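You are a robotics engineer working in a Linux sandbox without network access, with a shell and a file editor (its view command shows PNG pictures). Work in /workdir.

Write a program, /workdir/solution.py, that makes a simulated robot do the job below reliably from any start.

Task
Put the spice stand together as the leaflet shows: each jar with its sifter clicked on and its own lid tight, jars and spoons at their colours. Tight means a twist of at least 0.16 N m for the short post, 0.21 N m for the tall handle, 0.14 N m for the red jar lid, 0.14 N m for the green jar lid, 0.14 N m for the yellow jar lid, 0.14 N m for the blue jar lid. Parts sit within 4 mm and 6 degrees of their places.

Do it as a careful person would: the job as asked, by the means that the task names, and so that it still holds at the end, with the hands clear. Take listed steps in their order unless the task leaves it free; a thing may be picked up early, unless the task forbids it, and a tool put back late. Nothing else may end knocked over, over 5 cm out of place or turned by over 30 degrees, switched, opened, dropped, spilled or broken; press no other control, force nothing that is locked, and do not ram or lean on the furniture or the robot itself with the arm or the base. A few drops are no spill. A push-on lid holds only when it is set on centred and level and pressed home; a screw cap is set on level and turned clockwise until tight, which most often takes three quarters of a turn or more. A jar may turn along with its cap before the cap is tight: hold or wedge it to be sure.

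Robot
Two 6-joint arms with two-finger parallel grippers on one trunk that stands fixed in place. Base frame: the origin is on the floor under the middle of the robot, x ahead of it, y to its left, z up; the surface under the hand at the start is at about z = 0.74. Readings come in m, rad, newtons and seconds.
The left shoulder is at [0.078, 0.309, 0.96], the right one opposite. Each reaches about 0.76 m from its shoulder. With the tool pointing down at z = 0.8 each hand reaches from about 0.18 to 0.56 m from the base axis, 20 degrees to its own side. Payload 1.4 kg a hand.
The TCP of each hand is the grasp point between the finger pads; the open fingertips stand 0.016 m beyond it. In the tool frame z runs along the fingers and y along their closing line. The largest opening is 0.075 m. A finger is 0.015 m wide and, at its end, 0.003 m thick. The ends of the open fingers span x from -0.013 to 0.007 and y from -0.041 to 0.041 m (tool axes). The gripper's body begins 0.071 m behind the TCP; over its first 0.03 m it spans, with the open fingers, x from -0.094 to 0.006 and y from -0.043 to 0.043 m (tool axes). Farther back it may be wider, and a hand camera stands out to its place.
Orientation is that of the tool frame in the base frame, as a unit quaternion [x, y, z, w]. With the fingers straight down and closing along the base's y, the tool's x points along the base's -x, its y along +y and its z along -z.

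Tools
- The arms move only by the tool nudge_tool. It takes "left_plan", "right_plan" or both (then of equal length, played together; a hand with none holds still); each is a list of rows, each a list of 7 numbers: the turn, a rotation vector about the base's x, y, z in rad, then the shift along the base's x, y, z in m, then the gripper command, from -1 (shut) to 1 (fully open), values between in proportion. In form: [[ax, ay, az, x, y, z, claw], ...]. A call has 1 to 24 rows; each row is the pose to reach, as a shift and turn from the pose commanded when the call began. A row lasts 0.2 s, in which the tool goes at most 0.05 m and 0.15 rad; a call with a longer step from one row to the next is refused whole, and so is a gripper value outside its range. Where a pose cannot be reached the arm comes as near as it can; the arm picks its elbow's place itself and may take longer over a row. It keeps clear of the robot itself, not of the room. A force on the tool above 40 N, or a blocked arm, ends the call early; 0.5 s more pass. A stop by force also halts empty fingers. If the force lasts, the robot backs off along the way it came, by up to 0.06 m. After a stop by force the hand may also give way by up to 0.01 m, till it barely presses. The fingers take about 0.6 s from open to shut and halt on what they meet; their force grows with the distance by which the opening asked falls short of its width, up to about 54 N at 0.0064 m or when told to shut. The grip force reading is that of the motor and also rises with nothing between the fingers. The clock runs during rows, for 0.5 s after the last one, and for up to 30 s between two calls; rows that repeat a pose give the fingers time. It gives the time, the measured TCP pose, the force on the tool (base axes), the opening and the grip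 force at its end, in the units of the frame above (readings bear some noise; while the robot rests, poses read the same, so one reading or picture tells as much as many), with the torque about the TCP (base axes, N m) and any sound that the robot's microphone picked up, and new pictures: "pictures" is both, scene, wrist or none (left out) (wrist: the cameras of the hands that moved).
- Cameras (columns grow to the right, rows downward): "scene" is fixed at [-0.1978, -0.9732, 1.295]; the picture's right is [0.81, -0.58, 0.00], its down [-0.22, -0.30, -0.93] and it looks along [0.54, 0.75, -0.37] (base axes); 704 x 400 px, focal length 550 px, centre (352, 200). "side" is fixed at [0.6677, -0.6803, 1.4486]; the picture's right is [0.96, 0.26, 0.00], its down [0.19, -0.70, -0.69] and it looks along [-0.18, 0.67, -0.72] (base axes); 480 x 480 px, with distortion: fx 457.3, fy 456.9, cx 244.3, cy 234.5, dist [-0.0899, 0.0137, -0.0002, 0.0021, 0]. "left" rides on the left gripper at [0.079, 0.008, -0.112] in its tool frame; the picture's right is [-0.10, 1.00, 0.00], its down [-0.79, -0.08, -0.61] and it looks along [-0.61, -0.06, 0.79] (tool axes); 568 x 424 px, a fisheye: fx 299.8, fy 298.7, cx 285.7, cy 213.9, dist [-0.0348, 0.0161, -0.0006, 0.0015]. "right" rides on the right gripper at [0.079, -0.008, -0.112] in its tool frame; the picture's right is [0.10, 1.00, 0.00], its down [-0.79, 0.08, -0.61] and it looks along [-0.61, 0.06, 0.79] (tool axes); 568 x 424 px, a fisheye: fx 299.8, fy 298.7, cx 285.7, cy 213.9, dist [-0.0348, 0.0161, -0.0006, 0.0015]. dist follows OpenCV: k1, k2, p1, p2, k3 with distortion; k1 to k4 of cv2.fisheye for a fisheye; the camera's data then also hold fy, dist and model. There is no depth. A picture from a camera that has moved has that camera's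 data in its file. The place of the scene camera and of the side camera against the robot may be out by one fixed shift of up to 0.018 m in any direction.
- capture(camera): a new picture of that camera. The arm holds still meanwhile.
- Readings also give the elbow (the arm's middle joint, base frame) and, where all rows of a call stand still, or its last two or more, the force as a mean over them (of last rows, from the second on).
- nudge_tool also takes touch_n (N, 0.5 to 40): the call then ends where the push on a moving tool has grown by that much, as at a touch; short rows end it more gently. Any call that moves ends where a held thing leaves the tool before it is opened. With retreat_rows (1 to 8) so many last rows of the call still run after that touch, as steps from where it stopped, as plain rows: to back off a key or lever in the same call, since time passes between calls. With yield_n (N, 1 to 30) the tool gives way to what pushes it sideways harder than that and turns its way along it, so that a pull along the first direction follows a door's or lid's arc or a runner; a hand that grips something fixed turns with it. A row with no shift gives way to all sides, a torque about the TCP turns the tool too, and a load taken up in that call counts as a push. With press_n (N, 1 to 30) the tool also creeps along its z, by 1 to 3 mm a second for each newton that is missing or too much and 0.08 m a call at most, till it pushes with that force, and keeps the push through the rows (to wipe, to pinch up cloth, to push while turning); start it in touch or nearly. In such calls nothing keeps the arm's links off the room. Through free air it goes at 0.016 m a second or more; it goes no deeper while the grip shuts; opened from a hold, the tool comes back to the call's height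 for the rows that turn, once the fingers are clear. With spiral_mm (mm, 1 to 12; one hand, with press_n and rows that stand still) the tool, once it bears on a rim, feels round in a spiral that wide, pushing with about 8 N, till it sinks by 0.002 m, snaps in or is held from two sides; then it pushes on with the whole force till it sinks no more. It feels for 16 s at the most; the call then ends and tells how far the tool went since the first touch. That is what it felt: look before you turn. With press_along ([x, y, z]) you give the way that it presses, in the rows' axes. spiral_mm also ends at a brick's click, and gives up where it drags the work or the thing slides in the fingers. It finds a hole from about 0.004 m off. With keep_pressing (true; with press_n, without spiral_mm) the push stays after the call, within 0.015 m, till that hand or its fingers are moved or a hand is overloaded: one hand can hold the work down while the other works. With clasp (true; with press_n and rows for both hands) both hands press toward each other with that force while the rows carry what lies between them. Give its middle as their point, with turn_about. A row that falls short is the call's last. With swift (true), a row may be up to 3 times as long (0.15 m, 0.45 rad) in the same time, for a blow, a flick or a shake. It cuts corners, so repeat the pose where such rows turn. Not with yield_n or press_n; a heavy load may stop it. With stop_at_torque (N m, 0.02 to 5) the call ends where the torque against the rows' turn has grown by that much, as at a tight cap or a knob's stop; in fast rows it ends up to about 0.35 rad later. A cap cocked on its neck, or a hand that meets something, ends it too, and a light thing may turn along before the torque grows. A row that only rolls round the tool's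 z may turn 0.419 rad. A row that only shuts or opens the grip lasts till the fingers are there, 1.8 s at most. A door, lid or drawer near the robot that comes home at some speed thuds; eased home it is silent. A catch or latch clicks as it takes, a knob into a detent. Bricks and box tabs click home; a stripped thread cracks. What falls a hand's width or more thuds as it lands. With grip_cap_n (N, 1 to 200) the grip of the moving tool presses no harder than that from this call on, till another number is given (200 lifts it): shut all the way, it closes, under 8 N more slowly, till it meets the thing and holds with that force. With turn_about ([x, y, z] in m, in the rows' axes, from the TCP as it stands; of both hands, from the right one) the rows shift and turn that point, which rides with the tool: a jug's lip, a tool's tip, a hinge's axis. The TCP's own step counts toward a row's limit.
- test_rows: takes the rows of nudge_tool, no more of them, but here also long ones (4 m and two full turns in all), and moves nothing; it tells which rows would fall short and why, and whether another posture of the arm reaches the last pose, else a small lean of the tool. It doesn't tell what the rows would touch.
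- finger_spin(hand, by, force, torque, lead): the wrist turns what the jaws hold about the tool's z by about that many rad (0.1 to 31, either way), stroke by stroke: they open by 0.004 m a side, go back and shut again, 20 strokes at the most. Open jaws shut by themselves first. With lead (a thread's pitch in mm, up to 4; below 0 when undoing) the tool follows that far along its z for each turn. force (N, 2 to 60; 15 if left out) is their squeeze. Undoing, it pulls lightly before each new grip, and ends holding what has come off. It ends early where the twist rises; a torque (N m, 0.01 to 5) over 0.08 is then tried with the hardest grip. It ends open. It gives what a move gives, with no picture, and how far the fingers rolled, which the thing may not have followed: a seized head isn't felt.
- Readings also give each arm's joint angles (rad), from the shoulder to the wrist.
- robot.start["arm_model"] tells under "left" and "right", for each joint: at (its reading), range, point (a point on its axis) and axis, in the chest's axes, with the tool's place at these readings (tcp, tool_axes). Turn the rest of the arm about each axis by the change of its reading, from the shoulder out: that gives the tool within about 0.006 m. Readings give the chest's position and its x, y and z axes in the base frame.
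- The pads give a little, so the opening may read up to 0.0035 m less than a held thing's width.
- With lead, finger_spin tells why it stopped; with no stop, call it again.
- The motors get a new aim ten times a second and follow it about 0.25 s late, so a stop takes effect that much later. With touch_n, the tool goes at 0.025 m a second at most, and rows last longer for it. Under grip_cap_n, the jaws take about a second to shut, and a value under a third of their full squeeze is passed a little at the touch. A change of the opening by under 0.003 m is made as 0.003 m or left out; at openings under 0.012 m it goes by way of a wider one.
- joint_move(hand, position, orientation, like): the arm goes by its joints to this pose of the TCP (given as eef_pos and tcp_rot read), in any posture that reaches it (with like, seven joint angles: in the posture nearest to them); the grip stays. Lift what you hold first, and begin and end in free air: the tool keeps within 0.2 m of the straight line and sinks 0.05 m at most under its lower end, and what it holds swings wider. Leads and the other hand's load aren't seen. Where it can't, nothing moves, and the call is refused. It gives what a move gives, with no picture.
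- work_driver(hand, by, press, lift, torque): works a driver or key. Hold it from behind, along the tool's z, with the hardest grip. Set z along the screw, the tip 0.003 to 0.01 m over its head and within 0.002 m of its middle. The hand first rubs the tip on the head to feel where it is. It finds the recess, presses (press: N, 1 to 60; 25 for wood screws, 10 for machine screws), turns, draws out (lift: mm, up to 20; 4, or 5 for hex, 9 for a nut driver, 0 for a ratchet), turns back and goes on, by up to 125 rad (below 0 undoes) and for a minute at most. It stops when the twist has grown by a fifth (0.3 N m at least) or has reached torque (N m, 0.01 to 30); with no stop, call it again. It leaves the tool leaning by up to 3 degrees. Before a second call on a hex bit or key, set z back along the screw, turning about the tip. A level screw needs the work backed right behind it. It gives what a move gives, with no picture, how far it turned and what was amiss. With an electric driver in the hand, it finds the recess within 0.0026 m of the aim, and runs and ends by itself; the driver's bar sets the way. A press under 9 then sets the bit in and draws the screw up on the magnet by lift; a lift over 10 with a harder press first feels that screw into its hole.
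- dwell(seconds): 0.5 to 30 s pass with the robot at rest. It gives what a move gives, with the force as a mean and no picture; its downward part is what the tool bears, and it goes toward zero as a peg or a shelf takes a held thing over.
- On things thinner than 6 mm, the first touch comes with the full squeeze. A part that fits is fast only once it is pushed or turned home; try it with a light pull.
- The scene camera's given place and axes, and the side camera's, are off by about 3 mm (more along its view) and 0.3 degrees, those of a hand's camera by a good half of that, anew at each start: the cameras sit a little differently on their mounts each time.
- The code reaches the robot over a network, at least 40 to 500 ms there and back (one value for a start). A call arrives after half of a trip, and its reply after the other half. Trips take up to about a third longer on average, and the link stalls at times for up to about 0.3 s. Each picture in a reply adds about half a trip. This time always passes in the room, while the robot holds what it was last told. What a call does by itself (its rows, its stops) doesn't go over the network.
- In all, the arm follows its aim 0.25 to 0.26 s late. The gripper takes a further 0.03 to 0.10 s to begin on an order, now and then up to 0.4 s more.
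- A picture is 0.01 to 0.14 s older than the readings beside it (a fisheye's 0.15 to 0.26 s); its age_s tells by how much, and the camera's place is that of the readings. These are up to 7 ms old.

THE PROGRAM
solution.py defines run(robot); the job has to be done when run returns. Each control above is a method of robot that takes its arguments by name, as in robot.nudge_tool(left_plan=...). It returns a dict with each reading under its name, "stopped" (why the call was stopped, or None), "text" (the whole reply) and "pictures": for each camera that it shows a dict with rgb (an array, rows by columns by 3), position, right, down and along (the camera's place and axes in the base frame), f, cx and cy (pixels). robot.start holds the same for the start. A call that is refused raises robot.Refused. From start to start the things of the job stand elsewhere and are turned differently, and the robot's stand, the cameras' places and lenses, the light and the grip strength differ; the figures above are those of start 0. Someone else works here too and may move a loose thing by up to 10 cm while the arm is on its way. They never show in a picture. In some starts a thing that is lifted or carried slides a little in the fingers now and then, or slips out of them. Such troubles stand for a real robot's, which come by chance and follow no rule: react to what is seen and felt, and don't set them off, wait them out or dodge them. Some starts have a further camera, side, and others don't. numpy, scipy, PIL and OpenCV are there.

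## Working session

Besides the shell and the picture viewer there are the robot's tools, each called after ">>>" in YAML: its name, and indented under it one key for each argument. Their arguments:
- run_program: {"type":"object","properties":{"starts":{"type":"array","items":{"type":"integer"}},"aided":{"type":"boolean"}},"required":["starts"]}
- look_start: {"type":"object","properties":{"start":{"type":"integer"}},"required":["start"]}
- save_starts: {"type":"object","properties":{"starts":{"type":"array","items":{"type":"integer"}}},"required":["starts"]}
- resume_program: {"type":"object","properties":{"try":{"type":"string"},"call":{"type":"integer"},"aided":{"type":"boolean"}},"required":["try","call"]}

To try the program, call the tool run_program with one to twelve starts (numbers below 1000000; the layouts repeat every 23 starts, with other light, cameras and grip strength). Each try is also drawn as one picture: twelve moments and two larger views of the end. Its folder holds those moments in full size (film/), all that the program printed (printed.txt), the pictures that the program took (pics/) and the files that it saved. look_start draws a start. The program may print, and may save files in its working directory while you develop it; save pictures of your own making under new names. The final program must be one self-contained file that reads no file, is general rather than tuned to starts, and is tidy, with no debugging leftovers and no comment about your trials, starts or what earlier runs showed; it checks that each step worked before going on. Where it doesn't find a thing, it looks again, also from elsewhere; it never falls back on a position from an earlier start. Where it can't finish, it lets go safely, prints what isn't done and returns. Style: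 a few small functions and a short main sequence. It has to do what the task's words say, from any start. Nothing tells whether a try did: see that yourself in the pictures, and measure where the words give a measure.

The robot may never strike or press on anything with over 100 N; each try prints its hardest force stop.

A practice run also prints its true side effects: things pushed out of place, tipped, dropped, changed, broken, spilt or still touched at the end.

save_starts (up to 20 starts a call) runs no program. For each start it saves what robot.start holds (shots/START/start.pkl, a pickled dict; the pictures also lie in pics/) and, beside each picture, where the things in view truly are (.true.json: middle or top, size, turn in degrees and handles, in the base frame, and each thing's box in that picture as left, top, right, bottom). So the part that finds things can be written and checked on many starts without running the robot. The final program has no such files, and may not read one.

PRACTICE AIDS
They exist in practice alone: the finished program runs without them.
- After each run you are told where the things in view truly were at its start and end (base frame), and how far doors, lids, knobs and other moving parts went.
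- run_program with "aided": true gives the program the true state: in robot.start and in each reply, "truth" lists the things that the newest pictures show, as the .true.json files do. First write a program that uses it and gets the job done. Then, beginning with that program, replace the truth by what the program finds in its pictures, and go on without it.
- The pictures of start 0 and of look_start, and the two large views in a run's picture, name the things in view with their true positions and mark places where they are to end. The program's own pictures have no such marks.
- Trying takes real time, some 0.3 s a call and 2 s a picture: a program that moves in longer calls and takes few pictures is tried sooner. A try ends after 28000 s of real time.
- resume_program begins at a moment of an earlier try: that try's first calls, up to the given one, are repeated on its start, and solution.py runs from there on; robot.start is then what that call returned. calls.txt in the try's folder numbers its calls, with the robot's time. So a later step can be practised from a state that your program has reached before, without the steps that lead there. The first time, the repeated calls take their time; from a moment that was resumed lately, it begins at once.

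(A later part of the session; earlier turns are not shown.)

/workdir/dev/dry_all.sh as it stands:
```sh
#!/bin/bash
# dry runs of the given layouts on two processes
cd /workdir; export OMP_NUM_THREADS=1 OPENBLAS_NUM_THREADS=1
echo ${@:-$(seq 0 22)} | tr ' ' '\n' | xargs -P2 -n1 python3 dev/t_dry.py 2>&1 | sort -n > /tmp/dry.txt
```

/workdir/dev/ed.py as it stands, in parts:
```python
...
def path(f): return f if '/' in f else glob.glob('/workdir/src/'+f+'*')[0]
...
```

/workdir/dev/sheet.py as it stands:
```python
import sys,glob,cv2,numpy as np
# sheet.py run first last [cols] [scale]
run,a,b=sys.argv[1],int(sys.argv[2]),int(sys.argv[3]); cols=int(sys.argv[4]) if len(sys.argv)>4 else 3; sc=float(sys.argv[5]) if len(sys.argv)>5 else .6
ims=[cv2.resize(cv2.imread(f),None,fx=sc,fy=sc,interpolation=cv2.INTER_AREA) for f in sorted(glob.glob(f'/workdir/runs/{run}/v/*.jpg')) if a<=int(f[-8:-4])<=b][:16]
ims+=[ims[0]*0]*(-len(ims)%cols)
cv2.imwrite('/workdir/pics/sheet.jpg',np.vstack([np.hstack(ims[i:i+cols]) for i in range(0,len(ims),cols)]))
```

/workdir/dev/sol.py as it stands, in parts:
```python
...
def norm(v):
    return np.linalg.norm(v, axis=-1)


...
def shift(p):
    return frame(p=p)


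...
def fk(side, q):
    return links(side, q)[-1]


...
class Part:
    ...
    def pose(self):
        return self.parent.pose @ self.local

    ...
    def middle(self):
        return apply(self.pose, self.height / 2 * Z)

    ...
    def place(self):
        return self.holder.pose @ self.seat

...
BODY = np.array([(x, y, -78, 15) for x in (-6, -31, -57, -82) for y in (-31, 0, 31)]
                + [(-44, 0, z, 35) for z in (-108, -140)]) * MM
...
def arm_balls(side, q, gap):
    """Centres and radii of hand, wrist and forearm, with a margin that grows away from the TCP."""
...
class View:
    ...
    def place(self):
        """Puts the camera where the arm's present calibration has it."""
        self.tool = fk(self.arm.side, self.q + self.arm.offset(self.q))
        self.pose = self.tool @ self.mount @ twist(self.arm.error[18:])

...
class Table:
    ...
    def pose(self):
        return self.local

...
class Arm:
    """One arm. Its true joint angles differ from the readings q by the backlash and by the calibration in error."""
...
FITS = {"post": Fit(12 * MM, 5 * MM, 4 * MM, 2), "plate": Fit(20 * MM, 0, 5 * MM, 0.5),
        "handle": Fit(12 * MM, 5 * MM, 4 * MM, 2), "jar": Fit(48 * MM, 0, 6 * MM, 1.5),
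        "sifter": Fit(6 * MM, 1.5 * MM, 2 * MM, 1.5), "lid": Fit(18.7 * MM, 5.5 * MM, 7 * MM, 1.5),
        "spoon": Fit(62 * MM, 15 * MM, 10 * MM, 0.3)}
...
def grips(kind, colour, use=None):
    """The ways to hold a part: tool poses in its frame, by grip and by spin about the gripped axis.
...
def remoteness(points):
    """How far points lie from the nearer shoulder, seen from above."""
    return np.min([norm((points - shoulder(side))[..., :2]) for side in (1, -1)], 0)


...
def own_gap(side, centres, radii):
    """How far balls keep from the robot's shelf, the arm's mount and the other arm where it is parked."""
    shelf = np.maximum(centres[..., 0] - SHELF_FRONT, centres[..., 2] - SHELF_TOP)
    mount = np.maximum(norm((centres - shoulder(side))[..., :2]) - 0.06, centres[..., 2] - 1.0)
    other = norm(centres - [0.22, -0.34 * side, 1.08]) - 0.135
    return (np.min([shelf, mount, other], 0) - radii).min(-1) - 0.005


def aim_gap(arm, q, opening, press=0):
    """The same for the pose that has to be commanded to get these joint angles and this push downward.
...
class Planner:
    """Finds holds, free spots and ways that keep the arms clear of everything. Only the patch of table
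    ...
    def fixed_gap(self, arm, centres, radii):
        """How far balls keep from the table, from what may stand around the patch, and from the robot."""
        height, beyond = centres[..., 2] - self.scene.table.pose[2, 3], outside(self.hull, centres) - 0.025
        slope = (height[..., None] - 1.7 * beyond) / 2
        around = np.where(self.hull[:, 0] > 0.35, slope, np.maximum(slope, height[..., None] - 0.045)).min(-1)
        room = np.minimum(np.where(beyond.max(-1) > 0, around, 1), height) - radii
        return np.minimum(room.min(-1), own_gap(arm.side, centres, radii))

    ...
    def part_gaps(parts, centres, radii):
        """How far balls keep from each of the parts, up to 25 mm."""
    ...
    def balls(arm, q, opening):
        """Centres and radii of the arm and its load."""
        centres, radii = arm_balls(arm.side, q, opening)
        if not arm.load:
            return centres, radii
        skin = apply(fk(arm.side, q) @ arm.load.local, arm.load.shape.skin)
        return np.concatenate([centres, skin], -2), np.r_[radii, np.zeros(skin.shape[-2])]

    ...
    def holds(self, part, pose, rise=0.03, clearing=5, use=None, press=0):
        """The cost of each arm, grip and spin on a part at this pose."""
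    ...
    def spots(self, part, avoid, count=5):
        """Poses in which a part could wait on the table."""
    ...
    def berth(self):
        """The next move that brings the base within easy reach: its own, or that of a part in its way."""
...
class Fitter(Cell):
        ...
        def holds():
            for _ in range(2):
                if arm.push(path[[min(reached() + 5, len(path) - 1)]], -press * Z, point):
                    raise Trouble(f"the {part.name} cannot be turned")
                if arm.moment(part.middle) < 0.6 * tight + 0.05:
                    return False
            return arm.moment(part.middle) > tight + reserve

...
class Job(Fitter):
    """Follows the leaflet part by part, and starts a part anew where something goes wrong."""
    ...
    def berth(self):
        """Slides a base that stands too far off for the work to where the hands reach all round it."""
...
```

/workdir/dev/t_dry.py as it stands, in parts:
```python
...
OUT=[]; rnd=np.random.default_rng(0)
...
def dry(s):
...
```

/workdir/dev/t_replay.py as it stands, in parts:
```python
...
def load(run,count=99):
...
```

```bash
cd /workdir && cat > dev/t_way.py <<'E'
"""dry run that saves the state at each planning failure to /tmp/fail_LAYOUT_K.pkl"""
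import sys; sys.path[:0]=['/workdir/dev','/workdir']
from t_dry import *
import t_dry,traceback
K=[0]; S=['']
def dump(kind,*obj):
    job=JOB[0]; rb=job.robot; job.robot=None; keep=[(a.robot,a.reply) for a in job.arms]
    for a in job.arms: a.robot=a.reply=None
    pickle.dump((job,*obj),open(f'/tmp/fail/{S[0]}_{K[0]}_{kind}.pkl','wb')); K[0]+=1
    job.robot=rb
    for a,(r,p) in zip(job.arms,keep): a.robot,a.reply=r,p
JOB=[None]; _att=Job.attempt
def att(self,*a): JOB[0]=self; return _att(self,*a)
Job.attempt=att
_way=Planner.way
def way(self,arm,end):
    try: return _way(self,arm,end)
    except Trouble:
        if K[0]<4: dump('way',arm,end,[f.name for f in traceback.extract_stack()][-7:-1])
        raise
Planner.way=way
_nm=Job.next_move
def nm(self,part):
    try: return _nm(self,part)
    except Trouble:
        if self.planner.whim==0: dump('move',part)
        raise
Job.next_move=nm
_b=Planner.berth
def b(self):
    m=_b(self)
    if m is None and self.whim==0: dump('berth')
    return m
Planner.berth=b
_send=Arm.send
def send(self,aims,*a,**k):
    n=len(OUT); _send(self,aims,*a,**k)
    if len(OUT)>n: OUT[-1]='BODY(%s,%.0f)'%('>'.join(f.name for f in traceback.extract_stack()[-6:-1]),1e3*own_gap(self.side,*arm_balls(self.side,np.array(aims),self.opening)).min())
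Arm.send=send
import os; os.makedirs('/tmp/fail',exist_ok=True)
for s in sys.argv[1:]: S[0]=s; K[0]=0; dry(s)
E
sed -i 's#dev/t_dry.py#dev/t_way.py#' dev/dry_all.sh; rm -rf /tmp/fail; time dev/dry_all.sh 1 7 11 16 17 18 19 21 2 4 12 22; grep -o 'BODY([^)]*)' /tmp/dry.txt | sort | uniq -c; ls /tmp/fail
cat > /tmp/w.py <<'E'
import sys,glob,pickle; sys.path[:0]=['/workdir/dev','/workdir']
from sol import *
np.set_printoptions(precision=2,suppress=True,linewidth=200)
for f in sorted(glob.glob('/tmp/fail/*way.pkl')):
    job,arm,end,st=pickle.load(open(f,'rb')); P=job.planner
    print(f[10:],arm.hand,arm.load and arm.load.name,st[-4:])
    for q in (arm.joints,end):
        T=fk(arm.side,q); op=arm.gap if arm.load else arm.opening; c,r=P.balls(arm,q[None],op); ks=[p for p in job.scene.known if p is not arm.load]; g=P.part_gaps(ks,c,r)[0]
        print('   ',T[:3,3],'pitch %.0f'%np.degrees(np.arccos(-T[2,2])),q,'fixed %.3f aim %.3f part %.3f %s'%(P.fixed_gap(arm,c,r)[0],aim_gap(arm,q[None],op)[0],g.min(),ks[g.argmin()].name))
E
python3 /tmp/w.py
```

```text
      1 BODY(attempt>recover>free>glide>drive,-20)
      1 BODY(attempt>recover>free>glide>drive,-28)
      1 BODY(attempt>recover>free>glide>drive,-31)
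      1 BODY(attempt>recover>free>glide>drive,-35)
      1 BODY(attempt>recover>free>glide>drive,-38)
      1 BODY(attempt>recover>free>glide>drive,-39)
      1 BODY(attempt>recover>free>glide>drive,-8)
      1 BODY(pick>reach>reach_for>glide>drive,-6)
      1 BODY(pick>reach>reach_for>glide>drive,-7)
      1 BODY(reach>reach_for>descend>travel>drive,-19)
      1 BODY(reach>reach_for>descend>travel>drive,-4)
      1 BODY(reach>reach_for>descend>travel>drive,-5)
      1 BODY(reach>reach_for>settle>glide>drive,-5)
      1 BODY(reach>reach_for>settle>glide>drive,-6)
11_0_berth.pkl
11_1_way.pkl
11_2_way.pkl
11_3_way.pkl
12_0_move.pkl
12_1_move.pkl
12_2_move.pkl
16_0_way.pkl
16_1_way.pkl
16_2_way.pkl
16_3_way.pkl
18_0_way.pkl
18_1_way.pkl
18_2_way.pkl
18_3_way.pkl
19_0_way.pkl
19_1_way.pkl
1_0_berth.pkl
1_1_way.pkl
21_0_way.pkl
22_0_move.pkl
2_0_move.pkl
4_0_move.pkl
4_1_move.pkl
7_0_way.pkl
7_1_way.pkl
7_2_way.pkl
7_3_move.pkl
11_1_way.pkl right green spoon ['mount', 'insert', 'descend', 'travel']
    [0.28 0.18 0.79] pitch 18 [1.02 0.9  1.37 0.59 1.41 1.68] fixed 0.028 aim 0.034 part 0.025 base
    [0.55 0.02 0.93] pitch 75 [ 0.36  0.76  1.46 -0.14  0.55 -0.45] fixed 0.113 aim 0.192 part 0.021 green lid
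11_2_way.pkl right green spoon ['mount', 'insert', 'descend', 'travel']
    [0.28 0.18 0.79] pitch 18 [1.02 0.9  1.36 0.59 1.41 1.68] fixed 0.030 aim 0.034 part 0.025 base
    [0.55 0.02 0.94] pitch 76 [ 0.36  0.75  1.45 -0.14  0.54 -0.43] fixed 0.120 aim 0.196 part 0.025 base
11_3_way.pkl right green spoon ['mount', 'insert', 'descend', 'travel']
    [0.28 0.18 0.79] pitch 18 [1.02 0.9  1.36 0.59 1.41 1.68] fixed 0.030 aim 0.034 part 0.025 base
    [0.55 0.02 0.94] pitch 76 [ 0.36  0.74  1.47 -0.15  0.55 -0.43] fixed 0.120 aim 0.197 part 0.025 base
16_0_way.pkl right None ['reach', 'reach_for', 'descend', 'travel']
    [ 0.24 -0.34  1.  ] pitch 0 [-0.22 -0.16  1.9   1.41  1.57 -0.  ] fixed 0.094 aim 0.090 part 0.025 base
    [0.28 0.21 0.84] pitch 35 [ 1.21  0.81  1.34  0.39  1.62 -0.4 ] fixed 0.014 aim 0.021 part 0.025 base
16_1_way.pkl right None ['reach', 'reach_for', 'descend', 'travel']
    [ 0.24 -0.34  1.  ] pitch 0 [-0.22 -0.16  1.9   1.41  1.57 -0.  ] fixed 0.094 aim 0.090 part 0.025 base
    [0.28 0.21 0.84] pitch 35 [ 1.21  0.81  1.34  0.39  1.62 -0.4 ] fixed 0.014 aim 0.021 part 0.025 base
16_2_way.pkl right None ['reach', 'reach_for', 'descend', 'travel']
    [ 0.24 -0.34  1.  ] pitch 0 [-0.22 -0.16  1.9   1.41  1.57 -0.  ] fixed 0.094 aim 0.090 part 0.025 base
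    [0.28 0.21 0.84] pitch 35 [ 1.21  0.81  1.34  0.39  1.62 -0.4 ] fixed 0.014 aim 0.021 part 0.025 base
16_3_way.pkl right None ['reach', 'reach_for', 'descend', 'travel']
    [ 0.24 -0.34  1.  ] pitch 0 [-0.22 -0.16  1.9   1.41  1.57 -0.  ] fixed 0.094 aim 0.090 part 0.025 base
    [0.28 0.21 0.84] pitch 35 [ 1.21  0.81  1.34  0.39  1.62 -0.4 ] fixed 0.014 aim 0.021 part 0.025 base
18_0_way.pkl left None ['reach', 'reach_for', 'descend', 'travel']
    [0.24 0.34 1.  ] pitch 0 [-0.22 -0.16  1.9   1.41  1.57  0.  ] fixed 0.094 aim 0.093 part 0.025 base
    [0.49 0.13 0.81] pitch 21 [ 0.57  1.23  0.68  1.44  1.88 -0.97] fixed 0.056 aim 0.092 part 0.016 green lid
18_1_way.pkl left None ['reach', 'reach_for', 'descend', 'travel']
    [0.24 0.34 1.  ] pitch 0 [-0.22 -0.16  1.9   1.41  1.57  0.  ] fixed 0.094 aim 0.093 part 0.025 base
    [0.49 0.13 0.81] pitch 21 [ 0.57  1.23  0.68  1.44  1.88 -0.97] fixed 0.056 aim 0.092 part 0.016 green lid
18_2_way.pkl left None ['reach', 'reach_for', 'descend', 'travel']
    [0.24 0.34 1.  ] pitch 0 [-0.22 -0.16  1.9   1.41  1.57  0.  ] fixed 0.094 aim 0.093 part 0.025 base
    [0.49 0.13 0.81] pitch 21 [ 0.57  1.23  0.68  1.44  1.88 -0.97] fixed 0.056 aim 0.092 part 0.016 green lid
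18_3_way.pkl left None ['reach', 'reach_for', 'descend', 'travel']
    [0.24 0.34 1.  ] pitch 0 [-0.22 -0.16  1.9   1.41  1.57  0.  ] fixed 0.094 aim 0.093 part 0.025 base
    [0.49 0.13 0.81] pitch 21 [ 0.57  1.23  0.68  1.44  1.88 -0.97] fixed 0.056 aim 0.092 part 0.016 green lid
19_0_way.pkl left None ['reach', 'reach_for', 'descend', 'travel']
    [ 0.37 -0.07  0.83] pitch 53 [ 1.21  1.18  1.01  1.16  2.47 -1.31] fixed 0.002 aim 0.018 part 0.025 base
    [0.24 0.34 1.  ] pitch 0 [-0.22 -0.16  1.9   1.41  1.57  0.  ] fixed 0.094 aim 0.093 part 0.025 base
19_1_way.pkl left None ['reach', 'reach_for', 'descend', 'travel']
    [ 0.31 -0.12  0.87] pitch 51 [ 1.34  1.27  0.63  1.52  2.44 -1.12] fixed -0.028 aim -0.035 part 0.025 base
    [0.24 0.34 1.  ] pitch 0 [-0.22 -0.16  1.9   1.41  1.57  0.  ] fixed 0.094 aim 0.093 part 0.025 base
1_1_way.pkl left yellow jar ['mount', 'insert', 'descend', 'travel']
    [ 0.57 -0.22  0.86] pitch 78 [ 0.92  1.43  0.56 -0.15  2.19  0.15] fixed 0.030 aim 0.098 part 0.020 plate
    [ 0.58 -0.07  0.94] pitch 76 [ 0.41  0.92  1.16 -0.09  0.62 -0.34] fixed 0.113 aim 0.181 part 0.016 handle
21_0_way.pkl right yellow jar ['mount', 'insert', 'descend', 'travel']
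    [ 0.55 -0.18  0.84] pitch 12 [ 0.24  1.04  0.8   1.09  1.54 -0.13] fixed 0.030 aim 0.215 part 0.025 base
    [ 0.45 -0.03  0.92] pitch 10 [ 0.64  0.94  0.66  1.44  1.44 -0.89] fixed 0.113 aim 0.135 part 0.015 handle
7_0_way.pkl left red jar ['mount', 'insert', 'descend', 'travel']
    [ 0.28 -0.15  0.84] pitch 24 [ 1.09  0.79  1.29  0.7   1.36 -0.5 ] fixed 0.030 aim 0.043 part 0.025 base
    [0.46 0.15 0.92] pitch 23 [ 0.3   0.63  1.21  1.29  1.16 -1.54] fixed 0.113 aim 0.192 part 0.015 handle
7_1_way.pkl left red jar ['mount', 'insert', 'descend', 'travel']
    [ 0.28 -0.15  0.84] pitch 35 [ 1.09  0.63  1.65  0.27  1.43 -0.2 ] fixed 0.031 aim 0.049 part 0.025 base
    [0.46 0.15 0.92] pitch 37 [ 0.21  0.65  1.23  1.31  0.93 -1.65] fixed 0.113 aim 0.196 part 0.012 handle
7_2_way.pkl left red jar ['mount', 'insert', 'descend', 'travel']
    [ 0.28 -0.15  0.84] pitch 35 [ 0.99  0.89  1.13  0.96  0.98 -1.28] fixed 0.030 aim 0.052 part 0.025 base
    [0.46 0.15 0.92] pitch 35 [ 0.23  0.65  1.2   1.32  0.96 -1.62] fixed 0.113 aim 0.197 part 0.015 handle
real	5m25.772s
user	9m24.451s
sys	0m5.610s
```

```bash
cd /workdir && cat > /tmp/m.py <<'E'
import sys,glob,pickle; sys.path[:0]=['/workdir/dev','/workdir']
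from sol import *
np.set_printoptions(precision=2,suppress=True,linewidth=200)
for f in sorted(glob.glob('/tmp/fail/*move.pkl')):
    job,part=pickle.load(open(f,'rb')); P=job.planner; g=grips(part.kind,part.colour)
    a=P.holds(part,part.pose); goal=part.place@shift(FITS[part.kind].rest*Z); b=P.holds(part,goal,.062)
    lab=['%+.0f/%d'%(np.degrees(np.arccos(-t[0,2,2]))*np.sign(t[0,2,0]),round(norm(t[0,:3,3]-p)*1e3)) for t,p in zip(g.tools,g.points)]
    print(f[10:],part.name,part.middle[:2],'axis',part.pose[:2,2],'seat',goal[:2,3],'base',job.scene.base.middle[:2],'spots',len(P.spots(part,[(job.scene.base.middle,.104)]))//6)
    for n,c in(('pick',a),('seat',b)):
        print('   ',n,[(('l','r')[k],lab[i],round(c[k,i].min(),1),int(np.isfinite(c[k,i]).sum())) for k in (0,1) for i in range(len(lab)) if np.isfinite(c[k,i].min())][:9])
E
python3 /tmp/m.py | sed 's/np.float64//g'
```

```text
12_0_move.pkl blue spoon [0.29 0.18] axis [ 0.64 -0.77] seat [0.35 0.07] base [0.41 0.04] spots 5
    pick [('r', '+90/13', (1.2), 1)]
    seat [('l', '+55/13', (3.1), 1), ('l', '+55/11', (1.7), 1), ('l', '+48/13', (2.6), 2), ('l', '+48/11', (2.6), 2), ('l', '-48/13', (1.1), 6), ('l', '-48/11', (1.1), 6), ('l', '-55/13', (1.2), 4), ('l', '-55/11', (1.2), 4), ('l', '-62/13', (1.3), 4)]
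12_1_move.pkl green spoon [0.24 0.09] axis [ 0.67 -0.74] seat [0.47 0.  ] base [0.41 0.04] spots 5
    pick []
    seat [('r', '+69/13', (2.4), 1), ('r', '+69/11', (2.4), 1), ('r', '+62/13', (1.6), 1), ('r', '+62/11', (1.7), 1), ('r', '+55/13', (1.7), 1), ('r', '+55/11', (1.7), 1), ('r', '+48/13', (2.3), 2), ('r', '+48/11', (2.5), 1), ('r', '-76/13', (1.9), 1)]
12_2_move.pkl yellow spoon [0.26 0.14] axis [ 0.71 -0.71] seat [0.44 0.1 ] base [0.41 0.04] spots 5
    pick []
    seat [('l', '+76/13', (2.9), 1), ('l', '+76/11', (3.0), 1), ('l', '+69/13', (2.1), 2), ('l', '+69/11', (2.2), 2), ('l', '+62/13', (1.7), 2), ('l', '+62/11', (1.9), 2), ('l', '+55/13', (1.7), 2), ('l', '+55/11', (1.7), 2), ('l', '+48/13', (2.4), 2)]
22_0_move.pkl red spoon [0.22 0.15] axis [-0.07 -0.99] seat [ 0.31 -0.07] base [ 0.38 -0.1 ] spots 5
    pick [('l', '+90/13', (1.5), 3), ('l', '+90/11', (1.4), 3), ('l', '+76/13', (2.2), 2), ('l', '+76/11', (2.6), 2), ('l', '+69/13', (2.6), 1), ('l', '+69/11', (3.2), 1), ('l', '-90/13', (0.6), 3), ('l', '-90/11', (0.5), 3), ('r', '+76/13', (0.7), 2)]
    seat [('l', '-76/13', (1.8), 2)]
2_0_move.pkl blue spoon [0.55 0.17] axis [ 0.12 -0.99] seat [ 0.5  -0.13] base [ 0.45 -0.1 ] spots 5
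    pick [('l', '+90/13', (1.1), 2), ('l', '+90/11', (1.1), 1), ('l', '-90/13', (1.1), 1)]
    seat [('r', '+69/13', (1.6), 1), ('r', '+69/11', (1.8), 1), ('r', '+62/13', (1.5), 1), ('r', '+62/11', (1.5), 1), ('r', '+55/13', (1.7), 1), ('r', '+55/11', (1.7), 1), ('r', '+48/13', (2.6), 2), ('r', '+48/11', (2.6), 2), ('r', '-48/13', (1.5), 2)]
4_0_move.pkl yellow spoon [0.27 0.13] axis [ 0.72 -0.69] seat [ 0.4  -0.03] base [0.41 0.04] spots 5
    pick []
    seat [('l', '+55/13', (1.8), 1), ('l', '+55/11', (1.8), 1), ('l', '+48/13', (2.7), 2), ('l', '+48/11', (2.8), 2), ('r', '+76/13', (2.7), 1), ('r', '+76/11', (2.6), 1), ('r', '+69/13', (1.6), 1), ('r', '+69/11', (1.7), 1), ('r', '+62/13', (1.5), 2)]
4_1_move.pkl blue spoon [0.29 0.17] axis [ 0.73 -0.68] seat [0.48 0.02] base [0.41 0.04] spots 5
    pick []
    seat [('r', '+69/13', (2.6), 1), ('r', '+69/11', (2.6), 1), ('r', '+62/13', (1.9), 1), ('r', '+62/11', (1.9), 1), ('r', '+55/13', (2.0), 1), ('r', '+55/11', (2.0), 1), ('r', '+48/13', (2.8), 1), ('r', '+48/11', (2.8), 1), ('r', '-48/13', (1.9), 1)]
7_3_move.pkl blue spoon [0.48 0.27] axis [-0. -1.] seat [0.48 0.04] base [0.45 0.1 ] spots 5
    pick []
    seat [('r', '+76/13', (2.5), 1), ('r', '+76/11', (2.7), 1), ('r', '+69/13', (1.8), 1), ('r', '+69/11', (1.9), 1), ('r', '+62/13', (1.5), 1), ('r', '+62/11', (1.6), 1), ('r', '+55/13', (1.6), 1), ('r', '+55/11', (1.7), 1), ('r', '+48/13', (2.3), 1)]
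```

```bash
cd /workdir && cat > /tmp/b.py <<'E'
import sys,glob,pickle; sys.path[:0]=['/workdir/dev','/workdir']
from sol import *
np.set_printoptions(precision=2,suppress=True,linewidth=200)
_c=Planner.clearing
def c(self,b,avoid,depth):
    m=_c(self,b,avoid,depth); print('   clearing',depth,b.name,b.middle[:2],b.pose[:2,2],'spots',len(self.spots(b,avoid,3)),'hold %.1f'%self.holds(b,b.pose).min(),'->',m and (m.part.name,m.goal[:2,3])); return m
Planner.clearing=c
for f in sorted(glob.glob('/tmp/fail/*berth.pkl')):
    job,=pickle.load(open(f,'rb')); P=job.planner; print(f,job.scene.base.middle,remoteness(job.scene.base.middle),[(p.name,p.middle[:2].round(2).tolist()) for p in job.scene.known if p.kind in('sifter','lid')]); P.berth()
E
python3 /tmp/b.py
```

```text
/tmp/fail/11_0_berth.pkl [0.51 0.09 0.75] 0.4942974812802509 [('green lid', [0.74, 0.07]), ('yellow lid', [0.59, -0.18]), ('blue lid', [0.68, -0.12]), ('red lid', [0.64, -0.07]), ('sifter', [0.3, 0.0]), ('sifter', [0.26, 0.12]), ('sifter', [0.49, 0.25]), ('sifter', [0.53, 0.28])]
   clearing 0 handle [ 0.4  -0.01] [-1.   -0.07] spots 0 hold 0.4 -> None
/tmp/fail/1_0_berth.pkl [ 0.53 -0.09  0.75] 0.5182470453364881 [('green lid', [0.7, -0.35]), ('yellow lid', [0.39, -0.32]), ('blue lid', [0.48, -0.34]), ('red lid', [0.58, -0.32]), ('sifter', [0.38, 0.04]), ('sifter', [0.44, 0.05]), ('sifter', [0.55, 0.04]), ('sifter', [0.69, 0.02])]
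   clearing 0 handle [ 0.37 -0.05] [-0.17 -0.98] spots 0 hold 0.2 -> None
```

```bash
cd /workdir && sed -n 236,262p runs/036_start10/log.txt | cut -c1-170; ls runs/036_start10/v | awk -F. '$1>=455 && $1<=545' | tr '\n' ' '; python3 dev/sheet.py 036_start10 455 545 4 0.45
```

```text
[475 937s] TROUBLE the left arm was stopped
[478 940s] SEARCH
[512 1009s]   find plate 0.49 [0.654, 0.178] up 16
[512 1009s]   find sifter 0.83 [0.564, 0.098] up 16
[512 1009s]   lost: []
[512 1009s] MOUNT plate real 1062 cpu 53 pics 189 moves 797 MB 223
[512 1009s] MOVE l plate h16 t-24 p20 i3 -> up [0.49, -0.05] last
[515 1026s]   look plate 0.91 moved [ 0.7  0.1 -1.7] 1.2deg low:
[517 1028s]   look plate 0.91 moved [ 0.1 -0.1 -0.3] 0.0deg low:
[519 1031s]   look plate 0.92 moved [ 0.  -0.  -0.1] 0.1deg low:
[524 1037s]   settle 5 [-0.6 -0.5 -1.5] bias [ 1.7  2.4 -4.9  0.9 -1.5 -0.8] spare 0.27
[525 1039s]   grip 19.6 F 41
[527 1042s]   look plate 0.89 moved [-0.3  0.9 -0.2] 0.2deg low:
[529 1047s]   look plate 0.85 moved [-0.6  0.4 -1.2] 0.5deg low:
[531 1049s]   look plate 0.85 moved [ 0.2  0.5 -0.3] 0.1deg low:
[533 1052s]   look plate 0.86 moved [-0.4 -0.3 -0.4] 0.1deg low:
[535 1054s]   settle 2 [-0.9  0.3  0.1] bias [  2.3  -7.9  -5.6 -18.7  -1.6  -0.3] spare 0.48
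[536 1056s]   push at [-1.  -0.7 16.2] F [0.1, 0.5, 0.4]
[537 1058s]   push at [-1.  -0.8 11.2] F [0.6, 0.0, 1.5]
[538 1060s]   push at [-1.1 -0.7  2. ] F [0.4, -0.2, 0.6]
[539 1062s]   push at [-1.  -0.7  0.7] F [-3.7, 2.4, 3.0]
[540 1064s]   push at [-0.5 -0.8  0.8] F [-1.5, 1.4, 2.8]
[541 1064s]   look plate 0.87 moved [0.4 0.5 0. ] 0.1deg low:
[545 1070s]   look plate 0.87 moved [-0.2  0.1  0.8] 0.5deg low:
[545 1070s] CONFIRM plate [-0.2 -0.1  0.8] tilt 0.5 
[545 1070s] DONE plate
[545 1070s] MOUNT handle real 1138 cpu 60 pics 207 moves 848 MB 223
0457.jpg 0460.jpg 0462.jpg 0464.jpg 0473.jpg 0515.jpg 0517.jpg 0519.jpg 0527.jpg 0529.jpg 0531.jpg 0533.jpg 0541.jpg 0545.jpg 
```

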